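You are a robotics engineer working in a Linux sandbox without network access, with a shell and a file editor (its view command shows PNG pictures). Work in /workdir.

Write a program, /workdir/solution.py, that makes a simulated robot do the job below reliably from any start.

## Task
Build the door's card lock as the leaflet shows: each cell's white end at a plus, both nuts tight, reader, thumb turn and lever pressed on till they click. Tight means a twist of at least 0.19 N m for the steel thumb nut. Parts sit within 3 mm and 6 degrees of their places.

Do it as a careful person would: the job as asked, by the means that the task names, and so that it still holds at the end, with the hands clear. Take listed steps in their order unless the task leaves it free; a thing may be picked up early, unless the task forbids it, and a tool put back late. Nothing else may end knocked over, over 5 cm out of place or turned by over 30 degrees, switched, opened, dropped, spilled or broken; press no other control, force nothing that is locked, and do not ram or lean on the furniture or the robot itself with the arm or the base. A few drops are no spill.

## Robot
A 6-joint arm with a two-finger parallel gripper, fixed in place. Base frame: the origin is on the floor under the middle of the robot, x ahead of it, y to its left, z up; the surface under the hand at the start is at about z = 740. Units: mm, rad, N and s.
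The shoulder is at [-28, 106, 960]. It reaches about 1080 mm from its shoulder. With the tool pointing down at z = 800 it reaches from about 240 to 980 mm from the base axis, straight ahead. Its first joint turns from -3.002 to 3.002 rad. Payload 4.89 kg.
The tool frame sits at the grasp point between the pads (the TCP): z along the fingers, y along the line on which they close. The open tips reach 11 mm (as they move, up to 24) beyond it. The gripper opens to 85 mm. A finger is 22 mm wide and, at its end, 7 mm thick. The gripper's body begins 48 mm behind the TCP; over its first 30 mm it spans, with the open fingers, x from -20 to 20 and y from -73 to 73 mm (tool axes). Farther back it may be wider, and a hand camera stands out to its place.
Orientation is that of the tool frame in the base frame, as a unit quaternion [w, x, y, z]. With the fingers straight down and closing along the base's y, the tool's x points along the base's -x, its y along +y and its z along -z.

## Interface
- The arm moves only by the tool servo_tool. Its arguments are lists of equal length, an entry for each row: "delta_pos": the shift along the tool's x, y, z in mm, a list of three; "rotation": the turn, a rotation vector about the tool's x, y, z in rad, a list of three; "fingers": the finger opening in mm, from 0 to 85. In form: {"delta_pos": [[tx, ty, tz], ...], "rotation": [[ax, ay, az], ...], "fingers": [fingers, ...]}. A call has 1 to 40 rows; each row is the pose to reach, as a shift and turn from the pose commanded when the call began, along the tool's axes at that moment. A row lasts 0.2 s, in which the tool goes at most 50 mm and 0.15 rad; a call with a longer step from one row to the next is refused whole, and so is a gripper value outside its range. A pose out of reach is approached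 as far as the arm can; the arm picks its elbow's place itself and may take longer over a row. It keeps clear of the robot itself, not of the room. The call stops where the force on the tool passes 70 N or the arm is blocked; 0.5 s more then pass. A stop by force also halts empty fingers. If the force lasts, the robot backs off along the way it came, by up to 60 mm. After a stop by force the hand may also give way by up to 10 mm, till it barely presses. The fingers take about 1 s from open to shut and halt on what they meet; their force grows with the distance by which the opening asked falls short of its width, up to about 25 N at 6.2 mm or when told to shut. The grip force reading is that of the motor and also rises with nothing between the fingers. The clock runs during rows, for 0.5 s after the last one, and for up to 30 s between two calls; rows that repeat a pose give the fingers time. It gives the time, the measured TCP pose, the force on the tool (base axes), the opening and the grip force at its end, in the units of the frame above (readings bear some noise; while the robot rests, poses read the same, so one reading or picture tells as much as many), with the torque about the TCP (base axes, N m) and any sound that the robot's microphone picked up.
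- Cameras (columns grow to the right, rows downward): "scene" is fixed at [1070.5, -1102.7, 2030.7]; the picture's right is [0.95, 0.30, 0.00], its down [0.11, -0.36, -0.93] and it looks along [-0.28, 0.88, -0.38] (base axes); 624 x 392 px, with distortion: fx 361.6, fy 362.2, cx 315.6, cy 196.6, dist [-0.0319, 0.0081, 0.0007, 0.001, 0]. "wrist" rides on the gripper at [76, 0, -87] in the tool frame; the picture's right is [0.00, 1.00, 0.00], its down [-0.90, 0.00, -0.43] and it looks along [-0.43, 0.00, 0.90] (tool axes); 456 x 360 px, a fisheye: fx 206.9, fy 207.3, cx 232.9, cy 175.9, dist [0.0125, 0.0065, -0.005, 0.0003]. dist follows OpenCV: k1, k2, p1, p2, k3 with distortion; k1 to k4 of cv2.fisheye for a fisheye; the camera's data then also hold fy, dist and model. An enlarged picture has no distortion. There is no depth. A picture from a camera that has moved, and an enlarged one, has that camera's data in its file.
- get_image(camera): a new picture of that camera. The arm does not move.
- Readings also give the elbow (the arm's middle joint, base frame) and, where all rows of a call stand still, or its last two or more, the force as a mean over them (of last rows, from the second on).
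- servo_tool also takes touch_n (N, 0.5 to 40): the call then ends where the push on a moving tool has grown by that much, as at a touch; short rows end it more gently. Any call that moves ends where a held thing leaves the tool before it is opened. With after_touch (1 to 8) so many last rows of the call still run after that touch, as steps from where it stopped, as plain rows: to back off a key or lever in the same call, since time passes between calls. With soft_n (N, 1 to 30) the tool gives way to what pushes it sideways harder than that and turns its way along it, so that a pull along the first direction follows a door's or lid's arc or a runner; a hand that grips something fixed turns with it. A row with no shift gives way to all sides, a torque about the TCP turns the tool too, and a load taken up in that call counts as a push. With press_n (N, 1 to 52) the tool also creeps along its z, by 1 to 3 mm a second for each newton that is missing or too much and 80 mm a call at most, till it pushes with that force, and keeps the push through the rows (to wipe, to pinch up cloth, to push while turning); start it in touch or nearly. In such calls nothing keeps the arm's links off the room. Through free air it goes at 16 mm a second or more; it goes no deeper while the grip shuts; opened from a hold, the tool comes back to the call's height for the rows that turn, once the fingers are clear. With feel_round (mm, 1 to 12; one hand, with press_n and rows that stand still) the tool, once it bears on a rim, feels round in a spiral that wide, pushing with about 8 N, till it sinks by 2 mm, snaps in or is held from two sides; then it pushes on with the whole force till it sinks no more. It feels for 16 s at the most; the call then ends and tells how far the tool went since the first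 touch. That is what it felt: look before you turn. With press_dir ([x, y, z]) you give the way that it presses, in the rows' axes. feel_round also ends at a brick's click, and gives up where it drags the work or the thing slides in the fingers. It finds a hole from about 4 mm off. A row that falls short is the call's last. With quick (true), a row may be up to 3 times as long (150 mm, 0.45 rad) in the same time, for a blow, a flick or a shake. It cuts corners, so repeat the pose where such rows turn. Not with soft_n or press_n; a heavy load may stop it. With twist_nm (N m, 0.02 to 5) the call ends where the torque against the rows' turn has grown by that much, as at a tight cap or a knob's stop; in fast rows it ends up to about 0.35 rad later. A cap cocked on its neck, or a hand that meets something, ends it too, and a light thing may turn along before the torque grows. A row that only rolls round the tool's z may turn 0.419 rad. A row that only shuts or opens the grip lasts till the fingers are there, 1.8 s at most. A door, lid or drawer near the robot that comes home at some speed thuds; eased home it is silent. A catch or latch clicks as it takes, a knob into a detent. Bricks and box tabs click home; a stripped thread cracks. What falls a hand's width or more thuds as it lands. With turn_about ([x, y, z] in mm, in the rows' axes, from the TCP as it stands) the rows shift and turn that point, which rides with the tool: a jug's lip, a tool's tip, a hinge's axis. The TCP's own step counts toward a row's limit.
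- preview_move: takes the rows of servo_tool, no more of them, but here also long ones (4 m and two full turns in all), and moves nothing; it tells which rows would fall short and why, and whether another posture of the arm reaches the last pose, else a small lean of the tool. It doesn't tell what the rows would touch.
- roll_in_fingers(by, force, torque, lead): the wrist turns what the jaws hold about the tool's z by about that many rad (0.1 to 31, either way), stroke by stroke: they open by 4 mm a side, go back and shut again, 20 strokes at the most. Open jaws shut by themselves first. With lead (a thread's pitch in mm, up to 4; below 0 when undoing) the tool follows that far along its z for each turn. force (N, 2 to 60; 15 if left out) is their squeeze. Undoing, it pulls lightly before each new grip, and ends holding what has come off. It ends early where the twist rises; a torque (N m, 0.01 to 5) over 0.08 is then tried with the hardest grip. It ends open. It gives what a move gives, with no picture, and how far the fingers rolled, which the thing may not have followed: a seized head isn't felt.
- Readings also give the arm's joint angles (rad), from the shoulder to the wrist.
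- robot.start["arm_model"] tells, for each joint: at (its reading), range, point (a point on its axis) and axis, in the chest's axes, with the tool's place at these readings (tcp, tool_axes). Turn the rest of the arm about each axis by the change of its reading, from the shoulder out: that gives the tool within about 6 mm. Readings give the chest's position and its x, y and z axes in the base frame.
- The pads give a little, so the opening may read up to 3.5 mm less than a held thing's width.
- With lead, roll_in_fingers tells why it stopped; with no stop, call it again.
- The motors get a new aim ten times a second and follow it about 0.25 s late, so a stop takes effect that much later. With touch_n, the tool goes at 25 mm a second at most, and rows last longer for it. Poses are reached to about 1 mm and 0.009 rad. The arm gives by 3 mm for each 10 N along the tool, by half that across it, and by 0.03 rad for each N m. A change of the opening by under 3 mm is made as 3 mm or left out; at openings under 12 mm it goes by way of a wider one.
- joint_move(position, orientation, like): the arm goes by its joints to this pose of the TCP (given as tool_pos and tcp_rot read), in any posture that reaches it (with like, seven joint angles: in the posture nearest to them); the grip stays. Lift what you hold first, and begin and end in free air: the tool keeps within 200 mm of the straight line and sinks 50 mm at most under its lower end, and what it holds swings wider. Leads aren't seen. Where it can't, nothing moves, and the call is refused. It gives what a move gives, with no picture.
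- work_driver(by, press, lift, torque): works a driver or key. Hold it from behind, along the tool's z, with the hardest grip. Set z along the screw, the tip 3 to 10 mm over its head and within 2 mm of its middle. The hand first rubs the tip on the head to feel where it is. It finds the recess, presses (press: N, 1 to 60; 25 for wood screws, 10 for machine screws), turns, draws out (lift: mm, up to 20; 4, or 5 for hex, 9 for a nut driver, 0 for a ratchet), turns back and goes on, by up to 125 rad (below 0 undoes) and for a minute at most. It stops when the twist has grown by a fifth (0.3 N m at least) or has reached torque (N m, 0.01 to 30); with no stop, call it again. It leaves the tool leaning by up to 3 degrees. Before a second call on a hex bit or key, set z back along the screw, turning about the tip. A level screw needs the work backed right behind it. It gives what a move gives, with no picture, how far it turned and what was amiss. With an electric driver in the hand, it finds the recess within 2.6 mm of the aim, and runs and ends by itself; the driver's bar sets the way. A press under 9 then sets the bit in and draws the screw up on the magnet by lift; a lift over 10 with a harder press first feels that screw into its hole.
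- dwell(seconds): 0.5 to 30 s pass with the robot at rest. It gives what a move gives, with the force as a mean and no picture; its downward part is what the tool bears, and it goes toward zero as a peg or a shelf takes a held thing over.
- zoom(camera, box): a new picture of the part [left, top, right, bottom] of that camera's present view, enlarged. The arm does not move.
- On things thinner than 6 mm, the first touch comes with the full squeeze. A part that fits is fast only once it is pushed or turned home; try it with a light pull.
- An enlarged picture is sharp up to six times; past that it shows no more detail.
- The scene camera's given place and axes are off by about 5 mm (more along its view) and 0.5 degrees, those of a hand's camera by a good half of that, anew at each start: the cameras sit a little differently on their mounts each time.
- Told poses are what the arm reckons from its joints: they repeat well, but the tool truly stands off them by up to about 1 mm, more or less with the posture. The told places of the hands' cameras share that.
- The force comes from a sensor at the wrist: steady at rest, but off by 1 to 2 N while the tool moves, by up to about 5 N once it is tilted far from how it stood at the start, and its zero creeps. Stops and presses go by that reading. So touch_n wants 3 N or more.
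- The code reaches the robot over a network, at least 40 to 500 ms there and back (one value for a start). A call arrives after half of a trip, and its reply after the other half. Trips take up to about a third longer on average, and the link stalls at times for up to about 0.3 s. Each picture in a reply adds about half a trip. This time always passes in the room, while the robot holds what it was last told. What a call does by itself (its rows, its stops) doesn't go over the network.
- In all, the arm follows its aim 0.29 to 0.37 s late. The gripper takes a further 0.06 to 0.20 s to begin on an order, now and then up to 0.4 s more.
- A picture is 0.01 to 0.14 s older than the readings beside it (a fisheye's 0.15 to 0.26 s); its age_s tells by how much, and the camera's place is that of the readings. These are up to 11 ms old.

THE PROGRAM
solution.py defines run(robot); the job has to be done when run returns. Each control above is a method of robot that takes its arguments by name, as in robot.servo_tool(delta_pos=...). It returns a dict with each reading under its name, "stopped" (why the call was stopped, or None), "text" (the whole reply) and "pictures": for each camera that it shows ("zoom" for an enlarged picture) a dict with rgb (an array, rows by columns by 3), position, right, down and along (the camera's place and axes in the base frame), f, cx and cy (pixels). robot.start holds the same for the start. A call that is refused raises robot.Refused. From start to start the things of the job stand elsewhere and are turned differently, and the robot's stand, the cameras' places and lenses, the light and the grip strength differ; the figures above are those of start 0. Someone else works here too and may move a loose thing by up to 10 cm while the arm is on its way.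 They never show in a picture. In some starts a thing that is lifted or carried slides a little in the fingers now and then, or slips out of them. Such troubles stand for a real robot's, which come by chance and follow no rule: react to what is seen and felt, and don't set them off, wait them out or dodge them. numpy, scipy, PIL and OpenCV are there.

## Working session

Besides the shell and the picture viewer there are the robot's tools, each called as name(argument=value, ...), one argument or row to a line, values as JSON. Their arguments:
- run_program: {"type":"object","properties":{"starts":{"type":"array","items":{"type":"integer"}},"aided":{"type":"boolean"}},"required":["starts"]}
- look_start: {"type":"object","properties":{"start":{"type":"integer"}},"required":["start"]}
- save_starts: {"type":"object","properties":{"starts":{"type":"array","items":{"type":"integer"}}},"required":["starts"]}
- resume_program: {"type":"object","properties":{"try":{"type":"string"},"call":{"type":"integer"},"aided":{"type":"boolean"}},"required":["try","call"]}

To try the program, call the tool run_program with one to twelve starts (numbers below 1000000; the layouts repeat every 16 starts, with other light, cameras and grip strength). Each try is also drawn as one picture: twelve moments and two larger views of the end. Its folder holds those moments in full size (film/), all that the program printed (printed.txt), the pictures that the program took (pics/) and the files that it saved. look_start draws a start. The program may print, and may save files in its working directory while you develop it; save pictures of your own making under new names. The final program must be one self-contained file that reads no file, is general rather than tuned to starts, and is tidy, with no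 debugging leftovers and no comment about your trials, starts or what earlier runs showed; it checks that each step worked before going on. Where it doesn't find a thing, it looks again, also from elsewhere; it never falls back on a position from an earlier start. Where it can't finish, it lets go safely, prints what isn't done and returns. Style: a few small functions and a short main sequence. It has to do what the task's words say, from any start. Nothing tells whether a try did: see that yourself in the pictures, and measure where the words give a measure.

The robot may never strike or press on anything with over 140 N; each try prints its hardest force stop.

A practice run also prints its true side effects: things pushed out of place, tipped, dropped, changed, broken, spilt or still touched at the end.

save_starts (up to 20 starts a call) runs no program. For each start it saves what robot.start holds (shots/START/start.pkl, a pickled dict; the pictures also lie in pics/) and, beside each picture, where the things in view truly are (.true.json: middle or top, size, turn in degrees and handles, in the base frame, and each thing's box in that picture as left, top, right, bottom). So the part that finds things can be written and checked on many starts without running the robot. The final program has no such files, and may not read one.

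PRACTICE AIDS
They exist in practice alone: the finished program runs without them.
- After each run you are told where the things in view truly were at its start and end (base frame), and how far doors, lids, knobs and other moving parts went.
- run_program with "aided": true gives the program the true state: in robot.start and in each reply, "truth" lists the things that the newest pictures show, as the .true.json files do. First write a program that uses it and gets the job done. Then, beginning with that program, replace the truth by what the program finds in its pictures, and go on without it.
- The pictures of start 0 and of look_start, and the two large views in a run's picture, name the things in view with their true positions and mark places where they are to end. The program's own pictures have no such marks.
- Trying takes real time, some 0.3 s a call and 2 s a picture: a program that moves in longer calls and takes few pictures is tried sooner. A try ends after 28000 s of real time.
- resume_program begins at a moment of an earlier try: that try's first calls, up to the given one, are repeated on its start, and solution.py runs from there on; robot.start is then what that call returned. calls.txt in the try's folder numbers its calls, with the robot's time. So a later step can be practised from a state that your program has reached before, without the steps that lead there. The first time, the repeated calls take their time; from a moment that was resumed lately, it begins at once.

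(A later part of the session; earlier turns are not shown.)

```bash
cd /workdir && cat dev/p6*.py
```

```text
def set_down(bench, grasp, seat):
    """Puts the held thing on the table."""
    arm, thing = bench.arm, bench.held
    lift(bench)
    hover = 8 + thing.kind.height / 4
    bench.travel(raised(seat @ grasp.rest, hover) @ grasp.tool)
    arm.feel(-(hover + 5) * UP, 4, 1.5)
    release(bench)
    thing.pose, thing.astray = seat, True


def tighten(bench, nut):
    """Screws a nut down its stud until the twist at the wrist is well over what counts as tight."""
    arm = bench.arm
    tool = tool_pose(nut.pose[:3, 3] + (4 + tip_reach(26)) * UP, yaw_and_lean(arm.tool)[0])
    arm.opening, stopped = 38.0, None
    bench.travel(raised(tool, 15))
    arm.settle(tool, (0, 0, 0))
    for _ in range(6):
        stopped = arm.call("roll_in_fingers", by=31, force=15, torque=NUT_TWIST, lead=1)
        log("   rolled", (tool - arm.tool)[:3, 3], arm.state["text"].split("fingers rolled")[-1].replace("\n", " "))
        if stopped or tool[2, 3] - arm.tool[2, 3] > 8:
            break
    arm.grip(40)
    arm.move(raised(arm.aim, 45), speed=25)
    if "torque asked" not in (stopped or ""):
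        raise Trouble("the nut does not come tight")


def press_home(bench, thing):
    """Presses on a part's top with the shut fingertips, ever harder, until it clicks."""
    arm = bench.arm
    if not arm.clicked:
        top = apply(thing.pose, [0, 0, thing.kind.height]) + tip_reach(0) * UP
        arm.grip(0)
        bench.travel(tool_pose(top + 12 * UP, yaw_and_lean(arm.tool)[0]))
        if not arm.feel(-18 * UP, 4, 1.5) or arm.tool[2, 3] > top[2] + 4:
            raise Trouble(f"the {thing.kind.name} does not stand on its place")
        log("   top", arm.tool[2, 3] - top[2])
        for force in (14, 22, 30, 36):
            if not arm.clicked:
                arm.feel(-(force / 3 + 5) * UP, np.clip(force - arm.state["force"][2], 4, force), 0.7)
                log("   pressed", force, arm.clicked, arm.tool[2, 3] - top[2], arm.state["force"])
        arm.move(raised(arm.aim, 40), speed=25)
        arm.grip(70)
    if not arm.clicked:
        raise Trouble(f"the {thing.kind.name} does not click")


# ---------------------------------------------------------------- the job

NUT_TWIST = 0.3
INSIDE = [
    Step(LONG, pose(LEVER_AT, 0, -30), 30, 5),
    Step(SHORT, pose(TURN_AT, 0, -30), 30, 5),
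    Step(MOTOR, pose(MOTOR_AT, 0, -6.8), 7, 3),
    Step(CASSETTE, pose(LEVER_AT), 45, 5),
    Step(HOLDER, pose(HOLDER_AT, 0, -6.8), 7, 4.5, nudges=((0, 0), (0, 0), (0.5, 0.3), (-0.5, -0.3))),
    Step(BOARD, pose(BOARD_AT, 0, 3.2), 8, 3),
    *[Step(CELL, pose(u, 0, 3.1) @ spin(side * PI / 2), 7, 4.5, host=HOLDER, nudges=((0.4, 0), (0.4, 0), (1.3, 0), (-0.5, 0)))
      for u, side in zip(SLOTS, PLUS_SIDE)],
]
OUTSIDE = [
    Step(COVER, pose(z=-10), 29, 4),
    *[Step(NUT, pose(u, 0, 19), 13, 9, tighten) for u in STUDS],
    Step(BUSH, pose(LEVER_AT, 0, 19), 26, 5),
    Step(READER, pose(HOLDER_AT, 0, 16), 3, 2.1, press_home),
    Step(TURN, pose(TURN_AT, 0, 19), 13, 4, press_home),
    Step(LEVER, pose(LEVER_AT, 0, 27), 18, 4, press_home),
]


def seats_of(bench, step):
    host = next(t for t in bench.things if t.kind is step.host)
    return [host.pose @ step.at @ spin(2 * PI * k / step.kind.symmetry) for k in range(step.kind.symmetry)]


def grasp_to_fit(bench, thing, seats):
    """A grasp and a seat for a part as it lies, if there are any. Tall parts can be fitted with a leaning hand."""
    kind = thing.kind
    choice = choose_grasp(bench, thing, fitting_grasps(kind), seats)
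    for _ in range(1 + kind.reversible if kind.stand else 0):
        choice = choice or choose_grasp(bench, thing, pinching_grasps(thing, False), seats)
        if kind.reversible and not choice:
            thing.pose = thing.pose @ tipped(kind.middle, OVER)
    return choice


def grasp_to_shift(bench, thing):
    places = bench.free_places(thing)
    choices = (choose_grasp(bench, thing, pinching_grasps(thing, True, skew), places) for skew in (0, 0.18, -0.18, 0.33, -0.33))
    return next(filter(None, choices), None)


def handiest(bench, step):
    """The loose part of a step's kind that is easiest to take."""
    def cost(thing):
        choice = grasp_to_fit(bench, thing, seats_of(bench, step))
        return choice[0].cost if choice else 1e3
    things = bench.loose(step.kind)
    return min(things, key=cost) if len(things) > 1 else things[0]


def drag(bench, thing):
    """Draws a part that the fingers cannot get round some way into the open, with their shut tips on its top."""
    arm, points = bench.arm, apply(thing.pose, thing.kind.points)
    middle = thing.kind.points.mean(0, keepdims=True)
    top = apply(thing.pose, middle[0]) + (thing.kind.shape.escape(middle, thing.pose[2, :3])[0] + tip_reach(0)) * UP

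    def crowding(way):
        return sum((30 - gap) ** 2 * (3 if t.fitted else 1) for t, gap in bench.gaps(points + way, thing).items() if gap < 30)

    def clearance(tool):
        return min(bench.clearance(apply(T, hand_points(0, 7)), thing) for T in (tool, pose(*way) @ tool))

    turns = np.arange(0, 2 * PI, PI / 8) + CHANCE.uniform(0, PI / 8)
    way = min((apply(spin(turn), [35, 0, 0]) for turn in turns), key=crowding)
    tool = max(filter(arm.reaches, (tool_pose(top, turn) for turn in turns)), key=clearance, default=None)
    if tool is None or clearance(tool) < 0:
        raise Trouble(f"there is no way to take the {thing.kind.name}")
    log("DRAG", thing.kind.name, way @ bench.door.pose[:3, :3], clearance(tool))
    arm.grip(0)
    bench.travel(raised(tool, 12))
    if arm.feel(-18 * UP, 4, 1.5):
        arm.servo([pose(*share * way) @ arm.aim for share in np.linspace(0, 1, 15)], press_n=10)
        thing.pose = pose(*way) @ thing.pose
    thing.astray = True
    arm.move(raised(arm.aim, 45), speed=25)
    arm.grip(60)


def shift(bench, thing, views):
    """Moves a part that lies awkwardly to a free place, and turns it upright as far as the hand can."""
    choice = grasp_to_shift(bench, thing)
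    if not choice:
        return drag(bench, thing)
    log("SHIFT", thing.kind.name, apply(inv(bench.door.pose), choice[1][:3, 3]))
    grip(bench, thing, choice[0], views)
    set_down(bench, *choice)


def advance(bench, step, thing):
    """Does what a part needs next, as it is found: shifts it, or fits it. Tells whether it then sits in its place."""
    views, seats = bench.locate(thing), seats_of(bench, step)
    seat = next((seat for seat in seats if sits(thing, seat, step.rest)), None)
    if seat is not None and not step.finish and seated(bench, thing, seat):
        return True
    if seat is None or not step.finish:
        choice = grasp_to_fit(bench, thing, seats)
        if not choice:
            shift(bench, thing, views)
            return False
        grasp, seat = choice
        grip(bench, thing, grasp, views)
        bench.arm.clicked = False
        insert(bench, step, seat)
        release(bench)
    if step.finish:
        step.finish(bench, thing)
    return seated(bench, thing, seat)


def clear_hand(bench):
    """After trouble: puts down what the hand still holds, opens it and lifts it clear."""
    arm, thing = bench.arm, bench.held
    if thing and arm.grip(0) > 2:
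        tool, width = inv(bench.in_hand), round(arm.state["grip_width"])
        grasp = Grasp(0, tool, width, resting(thing.kind, tool, width))
        try:
            for seat in bench.free_places(thing):
                if room(bench, thing, raised(seat @ grasp.rest, 4.5), grasp) > 2:
                    return set_down(bench, grasp, seat)
        except Trouble as trouble:
            print(trouble)
        if arm.grip(0) > 2:
            arm.feel(-110 * UP, 4)
    if thing:
        thing.pose, bench.held = bench.level(apply(arm.tool @ bench.in_hand, thing.kind.middle), 0), None
    arm.grip(min(85, max(arm.opening, arm.state["grip_width"] + 6)))
    arm.move(raised(arm.aim, 45), speed=25)


def do(bench, step):
    """Fits one part, looking and trying again after trouble."""
    thing, searches, troubled = handiest(bench, step), 0, False
    bench.arm.clicked = False
    for _ in range(14):
        try:
            if troubled:
                clear_hand(bench)
            troubled = False
            if advance(bench, step, thing):
                thing.fitted = step
                return log.after_step(bench, step)
        except Trouble as trouble:
            print(f"{step.kind.name}: {trouble}")
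            log("TROUBLE", trouble, "call", bench.arm.robot.calls)
            log.after_trouble(bench, thing, trouble)
            thing.astray, troubled, searches = True, True, searches + isinstance(trouble, Lost)
        if searches == 3:
            break
    raise Trouble(f"the {step.kind.name} could not be fitted")


def undone(bench, steps):
    return [step for step in steps if not any(t.fitted is step for t in bench.things)]


def audit(bench, steps):
    """Looks again at the parts of these steps; one that has left its seat counts as loose again."""
    door = bench.door.pose
    views = [bench.look_down(apply(door, [u, 0, 0]), 190, 150, aside=-70 * door[:3, 1]) for u in (HOLDER_AT, 0, TURN_AT - 25)]
    for thing in [t for t in bench.things if t.fitted in steps]:
        seat = min(seats_of(bench, thing.fitted), key=lambda seat: norm(seat - thing.pose))
        if not seated(bench, thing, seat, nearest_views(views, thing.middle)[0], leeway=3):
            thing.fitted = None


def build(bench):
    """Fits the inner parts, makes sure of them before the cover hides them, and fits the outer parts."""
    for _ in range(3):
        for step in undone(bench, INSIDE):
            do(bench, step)
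        audit(bench, INSIDE)
        if not undone(bench, INSIDE):
            break
    else:
        raise Trouble("the inner parts do not stay in their places")
    for step in undone(bench, OUTSIDE):
        do(bench, step)


def withdraw(bench):
    """Leaves the hand empty, open and well over the work."""
    try:
        if bench.held:
            clear_hand(bench)
        bench.arm.grip(min(85, max(bench.arm.opening, bench.arm.state["grip_width"] + 6)))
        bench.arm.move(raised(bench.arm.aim, 80), speed=25)
    except Trouble as trouble:
        print(trouble)


def run(robot):
    bench = Bench(Arm(robot))
    try:
        bench.calibrate(bench.find_door())
        bench.survey()
        build(bench)
    except Trouble as trouble:
        print(f"Stopped: {trouble}.")
    withdraw(bench)
    missing = [step.kind.name for step in undone(bench, INSIDE + OUTSIDE)]
    print(f"Not fitted: {', '.join(missing)}." if missing else "The lock is built.")
```

```bash
cd /workdir && cat dev/p3.py dev/p4.py
```

```text
# ---------------------------------------------------------------- the arm

def tip_reach(opening):
    """How far the fingertips stand beyond the TCP."""
    return np.interp(opening, [0, 14, 24, 32, 42, 56, 66, 75, 85], [24.3, 24.6, 24.3, 23.6, 22.4, 19.9, 17.7, 14.9, 11.1])


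def hand_boxes(opening):
    """The fingers and the gripper's body as boxes (x size, y size, y middle, z from, z to) in the tool frame."""
    tip = tip_reach(opening)
    layers = [(22, 7.5, 0, 5), (22, 15, 5, 36), (30, 34, 36, 60)]
    knuckles = np.interp(opening, [0, 23, 50, 85], [126, 132, 136, 146])
    return [(wide, thick, side * (opening + thick) / 2, tip - top, tip - low)
            for wide, thick, low, top in layers for side in (1, -1)] + [(42, knuckles, 0, -78, -48)]


@lru_cache
def hand_points(opening, fine):
    """Points all over the fingers, the gripper, its camera and the wrist, in the tool frame."""
    boxes = [(0, *box, fine * (1 + k // 2)) for k, box in enumerate(hand_boxes(opening))]
    boxes += [(82, 40, 34, 0, -118, -75, 14), (0, 130, 18, 0, -125, -95, 14), (-40, 36, 46, 0, -122, -74, 14),
              (0, 84, 50, 0, -250, -83, 25), (0, 50, 84, 0, -250, -78, 25)]
    return np.vstack([list(product(*(np.linspace(low, high, int((high - low) / step) + 2) for low, high in
                                     ((x - a / 2, x + a / 2), (y - b / 2, y + b / 2), (z0, z1)))))
                      for x, a, b, y, z0, z1, step in boxes])


@lru_cache
def hand_shape(opening):
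    return joined(body(a + 1, b + 1, 0, z0, z1 + 0.5, at=(0, y), step=99).bulk() for a, b, y, z0, z1 in hand_boxes(opening))


class Arm:
    """Moves the tool to poses in the base frame and takes pictures."""
    AXIS, SHOULDER, SIDEWAYS, WRIST, TOOL, STRETCH, ROLL = np.array([60.0, 0, 0]), 960, 134, 100, 242, 806, 2.9

    def __init__(self, robot):
        self.robot, self.state, self.opening = robot, robot.start, 85.0
        self.lens = robot.start["pictures"]["wrist"]
        self.mount = inv(self.tool) @ told_camera(self.lens)
        self.mount_error, self.aim, self.clicked = np.eye(4), self.tool, False

    @property
    def tool(self):
        return pose(*self.state["tool_pos"], Rotation.from_quat(np.roll(self.state["tcp_rot"], -1)).as_rotvec())

    def posture(self, tool):
        """The first joint's angle, the wrist's roll, and the middles of the wrist's first joint and the forearm's end."""
        wrist = tool[:3, 3] - self.TOOL * tool[:3, 2] - self.AXIS
        swing = np.arctan2(wrist[1], wrist[0]) - np.arcsin(self.SIDEWAYS / max(norm(wrist[:2]), self.SIDEWAYS))
        sideways = np.array([-np.sin(swing), np.cos(swing), 0])
        outward = unit(np.cross(tool[:3, 2], sideways))
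        roll = np.arctan2(outward @ tool[:3, 1], -outward @ tool[:3, 0])
        return swing, roll, self.AXIS + wrist - self.WRIST * outward - np.outer([0, self.SIDEWAYS], sideways)

    def reaches(self, tool):
        _, roll, joints = self.posture(tool)
        return abs(roll) < self.ROLL and 200 < norm(joints[1] - self.AXIS - self.SHOULDER * UP) < self.STRETCH

    def call(self, control, **arguments):
        """Runs a control that moves the robot; tells why it stopped, if it did."""
        try:
            self.state = getattr(self.robot, control)(**arguments)
        except self.robot.Refused as refusal:
            raise Trouble(f"a move was refused: {refusal}")
        self.aim = self.tool
        for sound in " ".join(line for line in self.state["text"].splitlines() if line.startswith("heard")).split():
            self.clicked = "snap" in sound or self.clicked and "pop" not in sound
        return self.state["stopped"]

    def servo(self, poses, **options):
        """Runs rows through these poses. `aim` follows the commanded pose, which the tool reaches only roughly."""
        steps = [inv(self.aim) @ T for T in poses]
        stopped = self.call("servo_tool", delta_pos=[T[:3, 3].tolist() for T in steps],
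                            rotation=[turn_of(T).tolist() for T in steps], fingers=[self.opening] * len(steps), **options)
        shift, turn = poses[-1][:3, 3] - self.tool[:3, 3], turn_of(poses[-1] @ inv(self.tool))
        log("      resid", shift, 1000 * turn, bool(self.state["stopped"]), options)
        if "press_n" not in options:
            shift, turn = (np.where(np.abs(d) < 2 * most, d.clip(-most, most), 0) for d, most in ((shift, 0.7), (turn, 0.006)))
            self.aim = pose(*self.tool[:3, 3] + shift, turn_of(pose(turn=turn) @ self.tool))
        return stopped

    def line(self, start, goal, speed):
        """Poses from start to goal, easing in and out; the wrist rolls the way that keeps it off its stops."""
        (yaw0, lean0), (yaw1, lean1) = yaw_and_lean(start), yaw_and_lean(goal)
        (swing0, roll0, _), (swing1, roll1, _) = self.posture(start), self.posture(goal)
        rough = wrap(swing1 - swing0) - (roll1 - roll0)
        turn = rough + wrap(yaw1 - yaw0 - rough)
        shift = goal[:3, 3] - start[:3, 3]
        count = int(1.3 * max(norm(shift), 340 * (abs(turn) + norm(lean1 - lean0))) / speed) + 1
        times = np.arange(1, count + 1) / count
        return [tool_pose(start[:3, 3] + t * shift, yaw0 + t * turn, lean0 + t * (lean1 - lean0))
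                for t in times - 0.25 * np.sin(2 * PI * times) / (2 * PI)]

    def move(self, *goals, speed=48):
        rows, start = [], self.aim
        for goal in goals:
            rows, start = rows + self.line(start, goal, speed), goal
        while rows:
            count = 20 if len(rows) > 38 or norm(turn_of(inv(self.tool) @ rows[min(20, len(rows) - 1)])) > 1.2 else 38
            part, rows = rows[:count], rows[count:]
            stopped = self.servo(part + part[-1:] * (1 if rows else 2))
            if not stopped and norm(self.state["force"]) < 8 and 3 < norm(part[-1][:3, 3] - self.tool[:3, 3]) < 25:
                stopped = self.servo(part[-1:] * 3)
            if norm(self.state["force"]) > 14:
                raise Trouble("the hand has met something")
            if stopped or norm(part[-1][:3, 3] - self.tool[:3, 3]) > 8:
                raise Trouble(stopped or "the arm cannot get there")

    def look(self, point=None, size=0):
        """A picture of `size` mm round a point, or of all that the hand camera sees."""
        mount = self.mount @ self.mount_error
        if point is None:
            picture = self.robot.get_image(camera="wrist")["pictures"]["wrist"]
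        else:
            local = apply(inv(self.tool @ mount), [point])
            half = np.clip(self.lens["f"] * np.arctan(size / 2 / norm(local)), 20, 110)
            middle = np.clip(lens_pixels(self.lens, local)[0], half, np.subtract(self.lens["rgb"].shape[1::-1], half))
            picture = self.robot.zoom(camera="wrist", box=[*(middle - half).tolist(), *(middle + half).tolist()])["pictures"]["zoom"]
        tool = pose(*self.state["tool_pos"], turn_of(told_camera(picture) @ inv(self.mount)))
        return View(picture, tool, tool @ mount, hand_shape(round(self.state["grip_width"])).moved(tool))

    def viewpoints(self, point, distance, yaw=None):
        """Poses from which the camera looks down on a point, the handiest first."""
        outward = unit((point - self.AXIS) * [1, 1, 0])
        wish = yaw_and_lean(self.tool)[0] if yaw is None else yaw
        ways = sorted(product(np.arange(0, 1.01, 0.1), np.arange(-PI, PI, PI / 8)), key=lambda c: 8 * c[0] + abs(c[1]))
        tools = (tool_pose(point, wish + turn, lean * np.cross(outward, UP)) @ pose(*-self.mount[:3, 3] - distance * UP)
                 for lean, turn in ways)
        return filter(self.reaches, tools)

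    def viewpoint(self, point, distance, yaw=None):
        for tool in self.viewpoints(point, distance, yaw):
            return tool
        raise Trouble("there is no place to look from")

    def settle(self, goal, point):
        """Goes to a pose; as the arm aims in whole millimetres, steps on till a point of the tool is nearest its place."""
        self.move(goal, speed=10)
        for _ in range(3):
            steps = np.round(0.88 * (apply(goal, point) - apply(self.tool, point)) * [1, 1, 0])
            if steps.any():
                self.servo([pose(*steps) @ self.aim] * 3)

    def wiggle(self):
        """Leans lightly on what was touched and shifts to and fro by a millimetre, so that a part finds its hole."""
        star = [(0, 0), (1, 0), (0, 1), (-1, 0), (0, -1), (1, 0), (1, 1), (0, 0), (-1, 1), (0, 1),
                (0, 0), (-1, 0), (-1, -1), (0, 0), (1, -1), (0, -1), (0, 0)]
        self.servo([pose(x, y, -1) @ self.aim for x, y in star for _ in range(2)])

    def grip(self, opening):
        self.opening = float(opening)
        self.servo([self.aim] * 3)
        return self.state["grip_width"]

    def feel(self, shift, force, step=3.0):
        """Shifts the tool until it touches something; tells whether it did."""
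        count = min(int(norm(shift) / step) + 1, 39)
        rows = [pose(*shift * (k + 1) / count) @ self.aim for k in range(count)]
        return bool(self.servo(rows + rows[-1:], touch_n=force))


# ---------------------------------------------------------------- the bench

@dataclass(eq=False)
class Thing:
    kind: Kind
    pose: np.ndarray = None
    fitted: object = None  # the step that put it on the door
    astray: bool = False   # it may lie anywhere and any way up

    @property
    def middle(self):
        return apply(self.pose, self.kind.middle)


def nearest_views(views, point):
    return sorted(views, key=lambda view: norm(view.pixels(apply(inv(view.camera), [point])) / view.rgb.shape[1::-1] - 0.5))


def whiter_ahead(T, views):
    """By how much a cell at T looks whiter at its x end, and greener at the other."""
    along, total = np.array([(x, y, 7) for x in (-21, -18, -15, 15, 18, 21) for y in (-2, 2)]), 0
    for view in views:
        local = apply(inv(view.camera) @ T, along)
        if view.shows(local).all() and not view.cover.hides(apply(T, along), view.camera[:3, 3]).any():
            red, green, _ = np.log(view.rgb[tuple(np.int32(view.pixels(local).round()).T[::-1])] + 12).T
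            total += (red - green) @ np.sign(along[:, 0]) / 6
    return total


class Bench:
    """Knows where the door and the parts are."""
    STOCK = {COVER: 1, READER: 1, HOLDER: 1, REST: 1, LEVER: 1, CASSETTE: 1, BOARD: 1, MOTOR: 1, BUSH: 1, NUT: 2, TURN: 1, CELL: 4}
    SIZE = (1040, 660)

    def __init__(self, arm):
        self.arm, self.things, self.door, self.wood = arm, [], None, None
        self.held, self.in_hand = None, None
        self.places, self.snags = [], []  # where parts lay at first; tool poses at which a grip went wrong

    @property
    def table(self):
        return self.door.pose[2, 3] - DOOR.stand

    def solids(self, point, within, *but):
        return joined(t.kind.shape.bulk().moved(t.pose) for t in self.things
                      if t not in but and norm(t.middle - point) < t.kind.radius + within)

    def gaps(self, points, but=None):
        """About how near the points come to each thing that is close to them."""
        near = ((t, points[norm(points - t.middle, axis=1) < t.kind.radius + 30]) for t in self.things if t is not but)
        return {t: t.kind.shape.distance(apply(inv(t.pose), close)) for t, close in near if len(close)}

    def clearance(self, points, but=None):
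        return min([30, *self.gaps(points, but).values()])

    def known(self, but):
        return [t for t in self.things if t is not but and not t.astray]

    def mask(self, thing, views):
        """Blanks out the known things in pictures, lest their edges are taken for this thing's."""
        for view in views:
            view.ignore(t for t in self.known(thing) if t.kind not in (NEIGHBOURS, *BEDS.get(thing.kind, ())))

    def level(self, point, height):
        """A frame with the door's axes, at a height over the table."""
        return pose(*point[:2], self.table + height) @ spin(heading(self.door.pose))

    def guesses(self, thing, views, frame, size, count):
        """Fits of an upright thing, the best first, where nothing else is known to lie."""
        found, kind = [], thing.kind
        free = [c for c in candidates(kind, views, frame, size, self.wood, 3 * count) if not self.taken(thing, c[1])]
        for score, guess in free[:count]:
            near = nearest_views(views, apply(guess, kind.middle))
            for way in (0, PI) if kind is COVER else (0,):
                best = self.refit(thing, guess @ spin(way), near[:1 + (kind.radius > 60)])
                if not self.taken(thing, best.pose):
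                    found.append((score + best.sure, best))
        return [best for _, best in sorted(found, key=lambda f: -f[0])]

    def taken(self, thing, T):
        """Whether something else fills that place."""
        column = apply(T, thing.kind.middle) + np.outer(np.arange(0, 30, 5), UP)
        return any(t.kind.shape.distance(apply(inv(t.pose), column)) < 0
                   for t in self.known(thing) if t.kind is not (RACK if thing.kind.stand else REST))

    def refit(self, thing, guess, views):
        """Fits a thing near a guess: flat where it stands upright with room round it, else at any height and tilt."""
        kind = thing.kind
        if kind is CELL and whiter_ahead(guess, views) < -0.17:
            guess = guess @ tipped(CELL.middle, (0, 0, PI))
        around = self.solids(apply(guess, kind.middle), kind.radius + 60, thing)
        foot = apply(guess, kind.points) * [1, 1, 0] + (self.table + 2) * UP
        upright = guess[2, 2] > 0.998 and abs(guess[2, 3] - self.table - kind.stand) < 2
        if upright and (kind.stand or around.distance(foot) > -0.5):
            guess = pose(*guess[:2, 3], self.table + kind.stand) @ spin(heading(guess))
            slack = (5, 5, 0.3, 0.006, 0.006, 0.15)
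        else:
            slack = (5, 5, 3, 0.002 if kind is CELL else 0.1, 0.1, 0.15)
        best = fit(kind.shape + around.moved(inv(guess)), guess, views, slack, np.clip(kind.radius / 6, 3, 12))
        best.pose = raised(best.pose, max(0, self.table - apply(best.pose, kind.points)[:, 2].min()))
        return best

    def find_door(self):
        arm = self.arm
        bearing = np.arctan2(*(arm.tool[:3, 3] - arm.AXIS)[1::-1])
        views = []
        for swing in 0.7 * np.array([0, -1, 0, 1, 2, 1, 0, -1, -2, -3]):
            ahead = pose(*arm.AXIS) @ spin(bearing + swing) @ pose(620, 0, TABLE + DOOR.stand)
            arm.move(arm.viewpoint(ahead[:3, 3], 400, bearing + swing))
            views.append(arm.look())
            self.wood = wood_colour(views)
            for score, guess in candidates(DOOR, views[-1:], ahead, (700, 1000), self.wood, 2):
                if score < 0.45 and len(views) < 4:
                    break
                arm.move(arm.viewpoint(guess[:3, 3], 400))
                close = [arm.look(guess[:3, 3], 440)]
                guess = candidates(DOOR, close, guess, (120, 120), self.wood, 1)[0][1]
                best = max(fit(DOOR.shape, guess @ spin(way), close, (8, 8, 6, 0.005, 0.005, 0.05), 12) for way in (0, PI))
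                log("door", swing, score, best.support, best.pose[:3, 3])
                if best.support > 0.6:
                    self.door = Thing(DOOR, pose(*best.pose[:3, 3]) @ spin(heading(best.pose)), True)
                    self.things.append(self.door)
                    return close
        raise Trouble("the door was not found")

    def calibrate(self, views):
        """Feels the height of the door's plate, then finds how the camera truly sits from views of the door."""
        arm, door = self.arm, self.door.pose
        facing = heading(door) + PI / 2
        spot = apply(door, [(LEVER_AT + TURN_AT) / 2, 0, tip_reach(0)])
        arm.opening = 0
        arm.move(tool_pose(spot + 100 * UP, facing), tool_pose(spot + 20 * UP, facing))
        if not arm.feel(-45 * UP, 4):
            raise Trouble("the door's plate was not felt")
        door[2, 3] = arm.tool[2, 3] - tip_reach(0)
        arm.opening = 60
        arm.move(raised(arm.aim, 70))
        for u, distance, turn in ((110, 190, 0), (40, 190, 1.6), (0, 360, 1.6), (0, 360, -1.6), (-40, 190, -1.6), (-100, 190, 0)):
            arm.move(arm.viewpoint(apply(door, [u, 0, 0]), distance, facing + turn))
            views.append(arm.look(apply(door, [u, 0, 0]), 0.8 * distance))
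        best = fit(DOOR.shape, door, views, (6, 6, 0.05, 0.001, 0.001, 0.02), 14, (3, 3, 6, 0.005, 0.005, 0.005))
        log("calib", best.support, best.pose[:3, 3], turn_of(best.pose), best.mount[:3, 3], 1000 * turn_of(best.mount))
        if best.support < 0.7:
            raise Trouble("the pictures of the door do not agree")
        self.door.pose, arm.mount_error = best.pose, best.mount

    def overview(self):
        facing = heading(self.door.pose) + PI / 2
        views = []
        for u, v in ((-390, -190), (-390, 100), (-150, 100), (90, 100), (330, 100), (330, -190), (90, -190), (-150, -190)):
            point = apply(self.door.pose, [u, v, -DOOR.stand])
            self.travel(self.arm.viewpoint(point, 430, facing))
            views.append(self.arm.look(point, 350))
        return views

    def survey(self):
        """Finds the leaflet and all the parts."""
        middle, views = self.door.pose[:3, 3], self.overview()
        behind = self.level(apply(self.door.pose, [0, 160 + LEAFLET.middle[1], 0]), 0)
        self.things += [Thing(LEAFLET, f.pose) for f in self.guesses(Thing(LEAFLET), views, behind, (400, 180), 3)[:1]]
        self.things.append(Thing(NEIGHBOURS, self.level(middle, 0)))
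        out_of_sight = self.door.pose @ pose(0, -150, -300)
        for kind, number in self.STOCK.items():
            self.mask(Thing(kind), views)
            found = self.guesses(Thing(kind), views, self.level(middle, kind.stand), self.SIZE, 2 * number + 5)
            for _ in range(number):
                thing = Thing(kind, out_of_sight, astray=True)
                found = [f for f in found if not self.taken(thing, f.pose)]
                if found:
                    log("survey", kind.name, found[0].sure, apply(inv(self.door.pose), found[0].pose[:3, 3]))
                    thing = Thing(kind, found[0].pose, astray=found.pop(0).sure < 0.4)
                self.things.append(thing)
            if kind is LEVER:
                self.things += [Thing(k, out_of_sight) for k in (RACK, LONG, SHORT)]
                self.find_rack()
        self.places = [t.middle for t in self.known(None) if t.kind in self.STOCK]

    def find_rack(self):
        """The lever shows where the spindles' block stands, and so where the spindles are that were left in it."""
        lever, rack = self.loose(LEVER)[0], self.loose(RACK)[0]
        self.locate(lever)
        rack.pose = lever.pose @ pose(-ON_RACK[LEVER], 0, -LEVER.stand)
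        for spindle in self.loose(LONG) + self.loose(SHORT):
            if not spindle.astray:
                spindle.pose = rack.pose @ pose(ON_RACK[spindle.kind], 0, spindle.kind.stand)
        return rack.pose

    def loose(self, kind):
        return [t for t in self.things if t.kind is kind and not t.fitted]

    def free_places(self, thing):
        """Poses for a thing on the table, between the places where things lay: within easy reach, with room all round."""
        spots = [(a + b) / 2 for a, b in product(self.places, repeat=2) if a[0] <= b[0]]
        spots = [spot for spot in spots if 380 < norm((spot - self.arm.AXIS)[:2]) < 780]
        foot = np.vstack([thing.kind.points, thing.kind.points / 2]) * [1, 1, 0] + 2 * UP
        ranked = []
        for spot in spots:
            around = self.solids(spot, thing.kind.radius + 50, thing)
            for way in range(4):
                T = self.level(spot, 0) @ spin(way * PI / 2)
                gap = around.distance(apply(T, foot))
                if gap > 12:
                    ranked.append((norm(spot - thing.middle) - 12 * min(gap, 50), T))
        ranked.sort(key=lambda r: r[0])
        return [T @ spin(turn) for _, T in ranked[:24] for turn in ((0, PI / 4) if thing.kind.radius < 50 else (0,))]

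    def ground(self, points, margin):
        """The height of whatever lies under each point, grown by a margin."""
        feet, heights = points * [1, 1, 0] + self.table * UP, np.full(len(points), float(margin))
        for t in self.things:
            near = np.flatnonzero(norm((points - t.middle)[:, :2], axis=1) < t.kind.radius + 2 * margin)
            if t is not self.held:
                heights[near] = np.maximum(heights[near], t.kind.shape.escape(apply(inv(t.pose), feet[near]), t.pose[2, :3], margin))
        return self.table + heights

    def in_the_open(self, point):
        return self.ground(point[None], 0)[0] < self.table + 130 and 300 < norm((point - self.arm.AXIS)[:2]) < 1120

    def route(self, *goals):
        """Poses that lead over the goals and clear everything; what the hand holds is kept low, with room to slide."""
        arm, path = self.arm, [self.arm.aim]
        points, pace, floor = hand_points(round(max(arm.opening, arm.state["grip_width"])), 7), 3, 45
        if self.held:
            kind = self.held.kind
            slid = apply(self.in_hand, kind.points) + [0, 0, kind.height / 4]
            points, pace, floor = np.vstack([points, apply(self.in_hand, kind.points), slid[::2]]), 2, 18
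        for goal in goals:
            path += arm.line(path[-1], goal, 12)
        swept = np.vstack([apply(T, points) for T in path])
        lifts = (np.maximum(self.ground(swept, 12), self.table + floor) - swept[:, 2]).reshape(len(path), -1).max(1)
        heights = [T[2, 3] + (lift if self.held else max(lift, 0)) for T, lift in zip(path, lifts)]
        stops = [0, *range(0, len(path), pace), len(path) - 1, len(path) - 1]
        return [raised(path[k], max(heights[max(0, k - pace):k + pace + 1]) - path[k][2, 3]) for k in stops]

    def travel(self, goal):
        """Goes up, over and down; a part is taken round the front of the door where that keeps it lower."""
        routes = [self.route(goal)]
        if self.held:
            across = apply(inv(self.door.pose) @ goal @ self.in_hand, self.held.kind.middle)[1]
            front = pose(*-(across + 70 + self.held.kind.radius) * self.door.pose[:3, 1]) @ goal
            routes += [self.route(front, goal)] if abs(across) < 60 and self.arm.reaches(front) else []
            routes.sort(key=lambda route: sum(((T @ self.in_hand)[2, 3] - self.table) ** 2 for T in route))
        self.arm.move(*routes[0], goal, speed=32 if self.held else 48)

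    def look_down(self, point, distance, size, yaw=None, aside=0):
        """Takes a picture of a point from above, or from as near to that as there is room."""
        points, homeward = hand_points(self.arm.opening, 12), unit(self.arm.AXIS - point * [1, 1, 0])
        for retreat in (0, 50, 100, 160):
            for tool in self.arm.viewpoints(point + aside + retreat * homeward, distance, yaw):
                if self.clearance(apply(tool, points)) > 15:
                    self.travel(tool)
                    return self.arm.look(point, size)
        raise Trouble("there is no room to look from")

    def inspect(self, thing):
        """Looks closely at the place where a thing stood upright; gives the pictures if it is still there."""
        kind, middle, views = thing.kind, thing.middle, []
        distance, size = max(260 + self.table - middle[2], 2 * kind.radius), 2 * kind.radius + 60
        for aside in (0, -90):
            views.append(self.look_down(middle, distance, size, aside=aside * self.door.pose[:3, 1]))
            self.mask(thing, views[-1:])
            best = self.refit(thing, thing.pose, views)
            log("inspect", kind.name, best.sure, best.support, (inv(thing.pose) @ best.pose)[:3, 3])
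            if best.sure < 0.7:
                frame = self.level(middle, thing.pose[2, 3] - self.table)
                best = max([best] + self.guesses(thing, views[::-1], frame, (50, 50), 3)[:1])
                log("   again", best.sure, best.support, (inv(thing.pose) @ best.pose)[:3, 3])
            if best.sure > 0.55:
                thing.pose = best.pose
                return views

    def rate(self, thing, guess, views, depth):
        """Fits a thing freely. It is less sure as it sinks towards `depth` into the table or other things."""
        kind, centred = thing.kind, guess @ pose(*thing.kind.middle)
        around = self.solids(centred[:3, 3], kind.radius + 60, thing)
        shape = kind.shape.moved(pose(*-kind.middle)) + around.moved(inv(centred))
        best = fit(shape, centred, views, (5, 5, 5, 0.2, 0.2, 0.2), np.clip(kind.radius / 4, 5, 12))
        best.pose = plainest(kind, best.pose @ pose(*-kind.middle))
        points = apply(best.pose, kind.points)
        in_hollow = joined(t.kind.hollows.moved(t.pose) for t in self.things).escape(points, UP, 2) > 0
        sunk = max(self.table - points[:, 2].min(), -around.distance(np.where(in_hollow[:, None], 1e3, points)))
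        best.sure *= np.clip((depth - sunk) / 5, 0, 1)
        if kind is CELL:
            best.sure *= min(1, abs(whiter_ahead(best.pose, views)) / 0.2 / len(views))
        return best

    def hunches(self, thing, views, point, size, heights, count):
        """For each way that a thing may lie, its likeliest poses as (score, pose); known things are left aside."""
        self.mask(thing, views)
        for lie, in_lie in lies_of(thing.kind):
            found = [c for height in heights for c in candidates(lie, views, self.level(point, height), size, self.wood, count)]
            yield from ((score, T @ in_lie) for score, T in sorted(found, key=lambda c: -c[0])[:count + 1])

    def leads(self, thing, views, point, size):
        """The places that are most worth a close look for a thing."""
        found, places = [], []
        for score, guess in self.hunches(thing, views, point, size, (0, DOOR.stand), 3 + len(views) // 2):
            best = self.rate(thing, guess, nearest_views(views, apply(guess, thing.kind.middle))[:1], 25)
            found.append((score + best.sure, apply(best.pose, thing.kind.middle)))
        for merit, place in sorted(found, key=lambda f: -f[0]):
            if merit > 0.8 and self.in_the_open(place) and all(norm((place - other)[:2]) > 30 for other in places):
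                places.append(place)
        log("leads", [apply(inv(self.door.pose), p).round() for p in places[:5]])
        return places[:5]

    def examine(self, thing, point, hint, leeway=30):
        """Looks from three sides for a thing that lies near a point, any way up; gives the best fit and the pictures."""
        kind, turn = thing.kind, CHANCE.uniform(0, PI)
        views = [self.look_down(point, max(270, 2 * kind.radius), 2 * kind.radius + 80, aside=apply(spin(turn + way), [65, 0, 0]))
                 for way in (0, 2.1, 4.2)]

        def merit(found):
            return (found.sure - 0.33) * len(kind.shape.seen_from((inv(found.pose) @ views[0].camera)[:3, 3]))

        guesses = [T for _, T in self.hunches(thing, views, point, (80, 80), range(0, 80, 10), 2)] + [hint]
        best = max((self.rate(thing, guess, views, 9) for guess in guesses), key=merit)
        for over in (OVER, (0, PI, 0), (0, 0, PI)):
            best = max(best, self.rate(thing, best.pose @ tipped(kind.middle, over), views, 9), key=merit)
        for _ in range(12):
            if 0.25 < best.sure < 0.75:
                shake = pose(z=CHANCE.normal(2, 4)) @ tipped(apply(best.pose, kind.middle), CHANCE.normal(0, (0.25, 0.25, 0.03)))
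                best = max(best, self.rate(thing, shake @ best.pose, views, 9), key=merit)
        log("examine", kind.name, best.sure, apply(best.pose, kind.middle), "door", apply(inv(self.door.pose) @ best.pose, kind.middle), "tilt", np.degrees(np.arccos(best.pose[2, 2].clip(-1, 1))))
        middle = apply(best.pose, kind.middle)
        if best.sure > 0.45 and norm((middle - point)[:2]) > leeway:
            return self.examine(thing, middle, best.pose, 2 * leeway)
        return best, views

    def whereabouts(self, thing):
        """Places to look for a thing: where it was, round that place, and then all over the bench."""
        place = np.r_[thing.middle[:2], max(thing.middle[2], self.table)]
        if thing.astray:
            yield place
        yield from self.leads(thing, [self.look_down(place, 420, 350)], place, (330, 330))[:3]
        if thing.kind in (LONG, SHORT):
            yield apply(self.find_rack(), thing.kind.middle + [ON_RACK[thing.kind], 0, thing.kind.stand])
        yield from self.leads(thing, self.overview(), self.door.pose[:3, 3], self.SIZE)

    def locate(self, thing):
        """Finds a loose thing, and gives pictures of it."""
        views, sightings = not thing.astray and self.inspect(thing), []
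        if views:
            return views
        for place in self.whereabouts(thing):
            best, views = self.examine(thing, place, thing.pose)
            if best.sure > 0.45:
                sightings.append((best.sure - norm(place - thing.middle) / 2000, best, views))
            if best.sure > 0.6:
                sightings = sightings[-1:]
                break
        if not sightings:
            for other in self.things:
                other.astray |= other.kind in self.STOCK and not other.fitted
            raise Lost(f"the {thing.kind.name} was not found")
        _, best, views = max(sightings, key=lambda s: s[0])
        thing.pose, thing.astray = self.refit(thing, best.pose, views).pose, False
        return views
```

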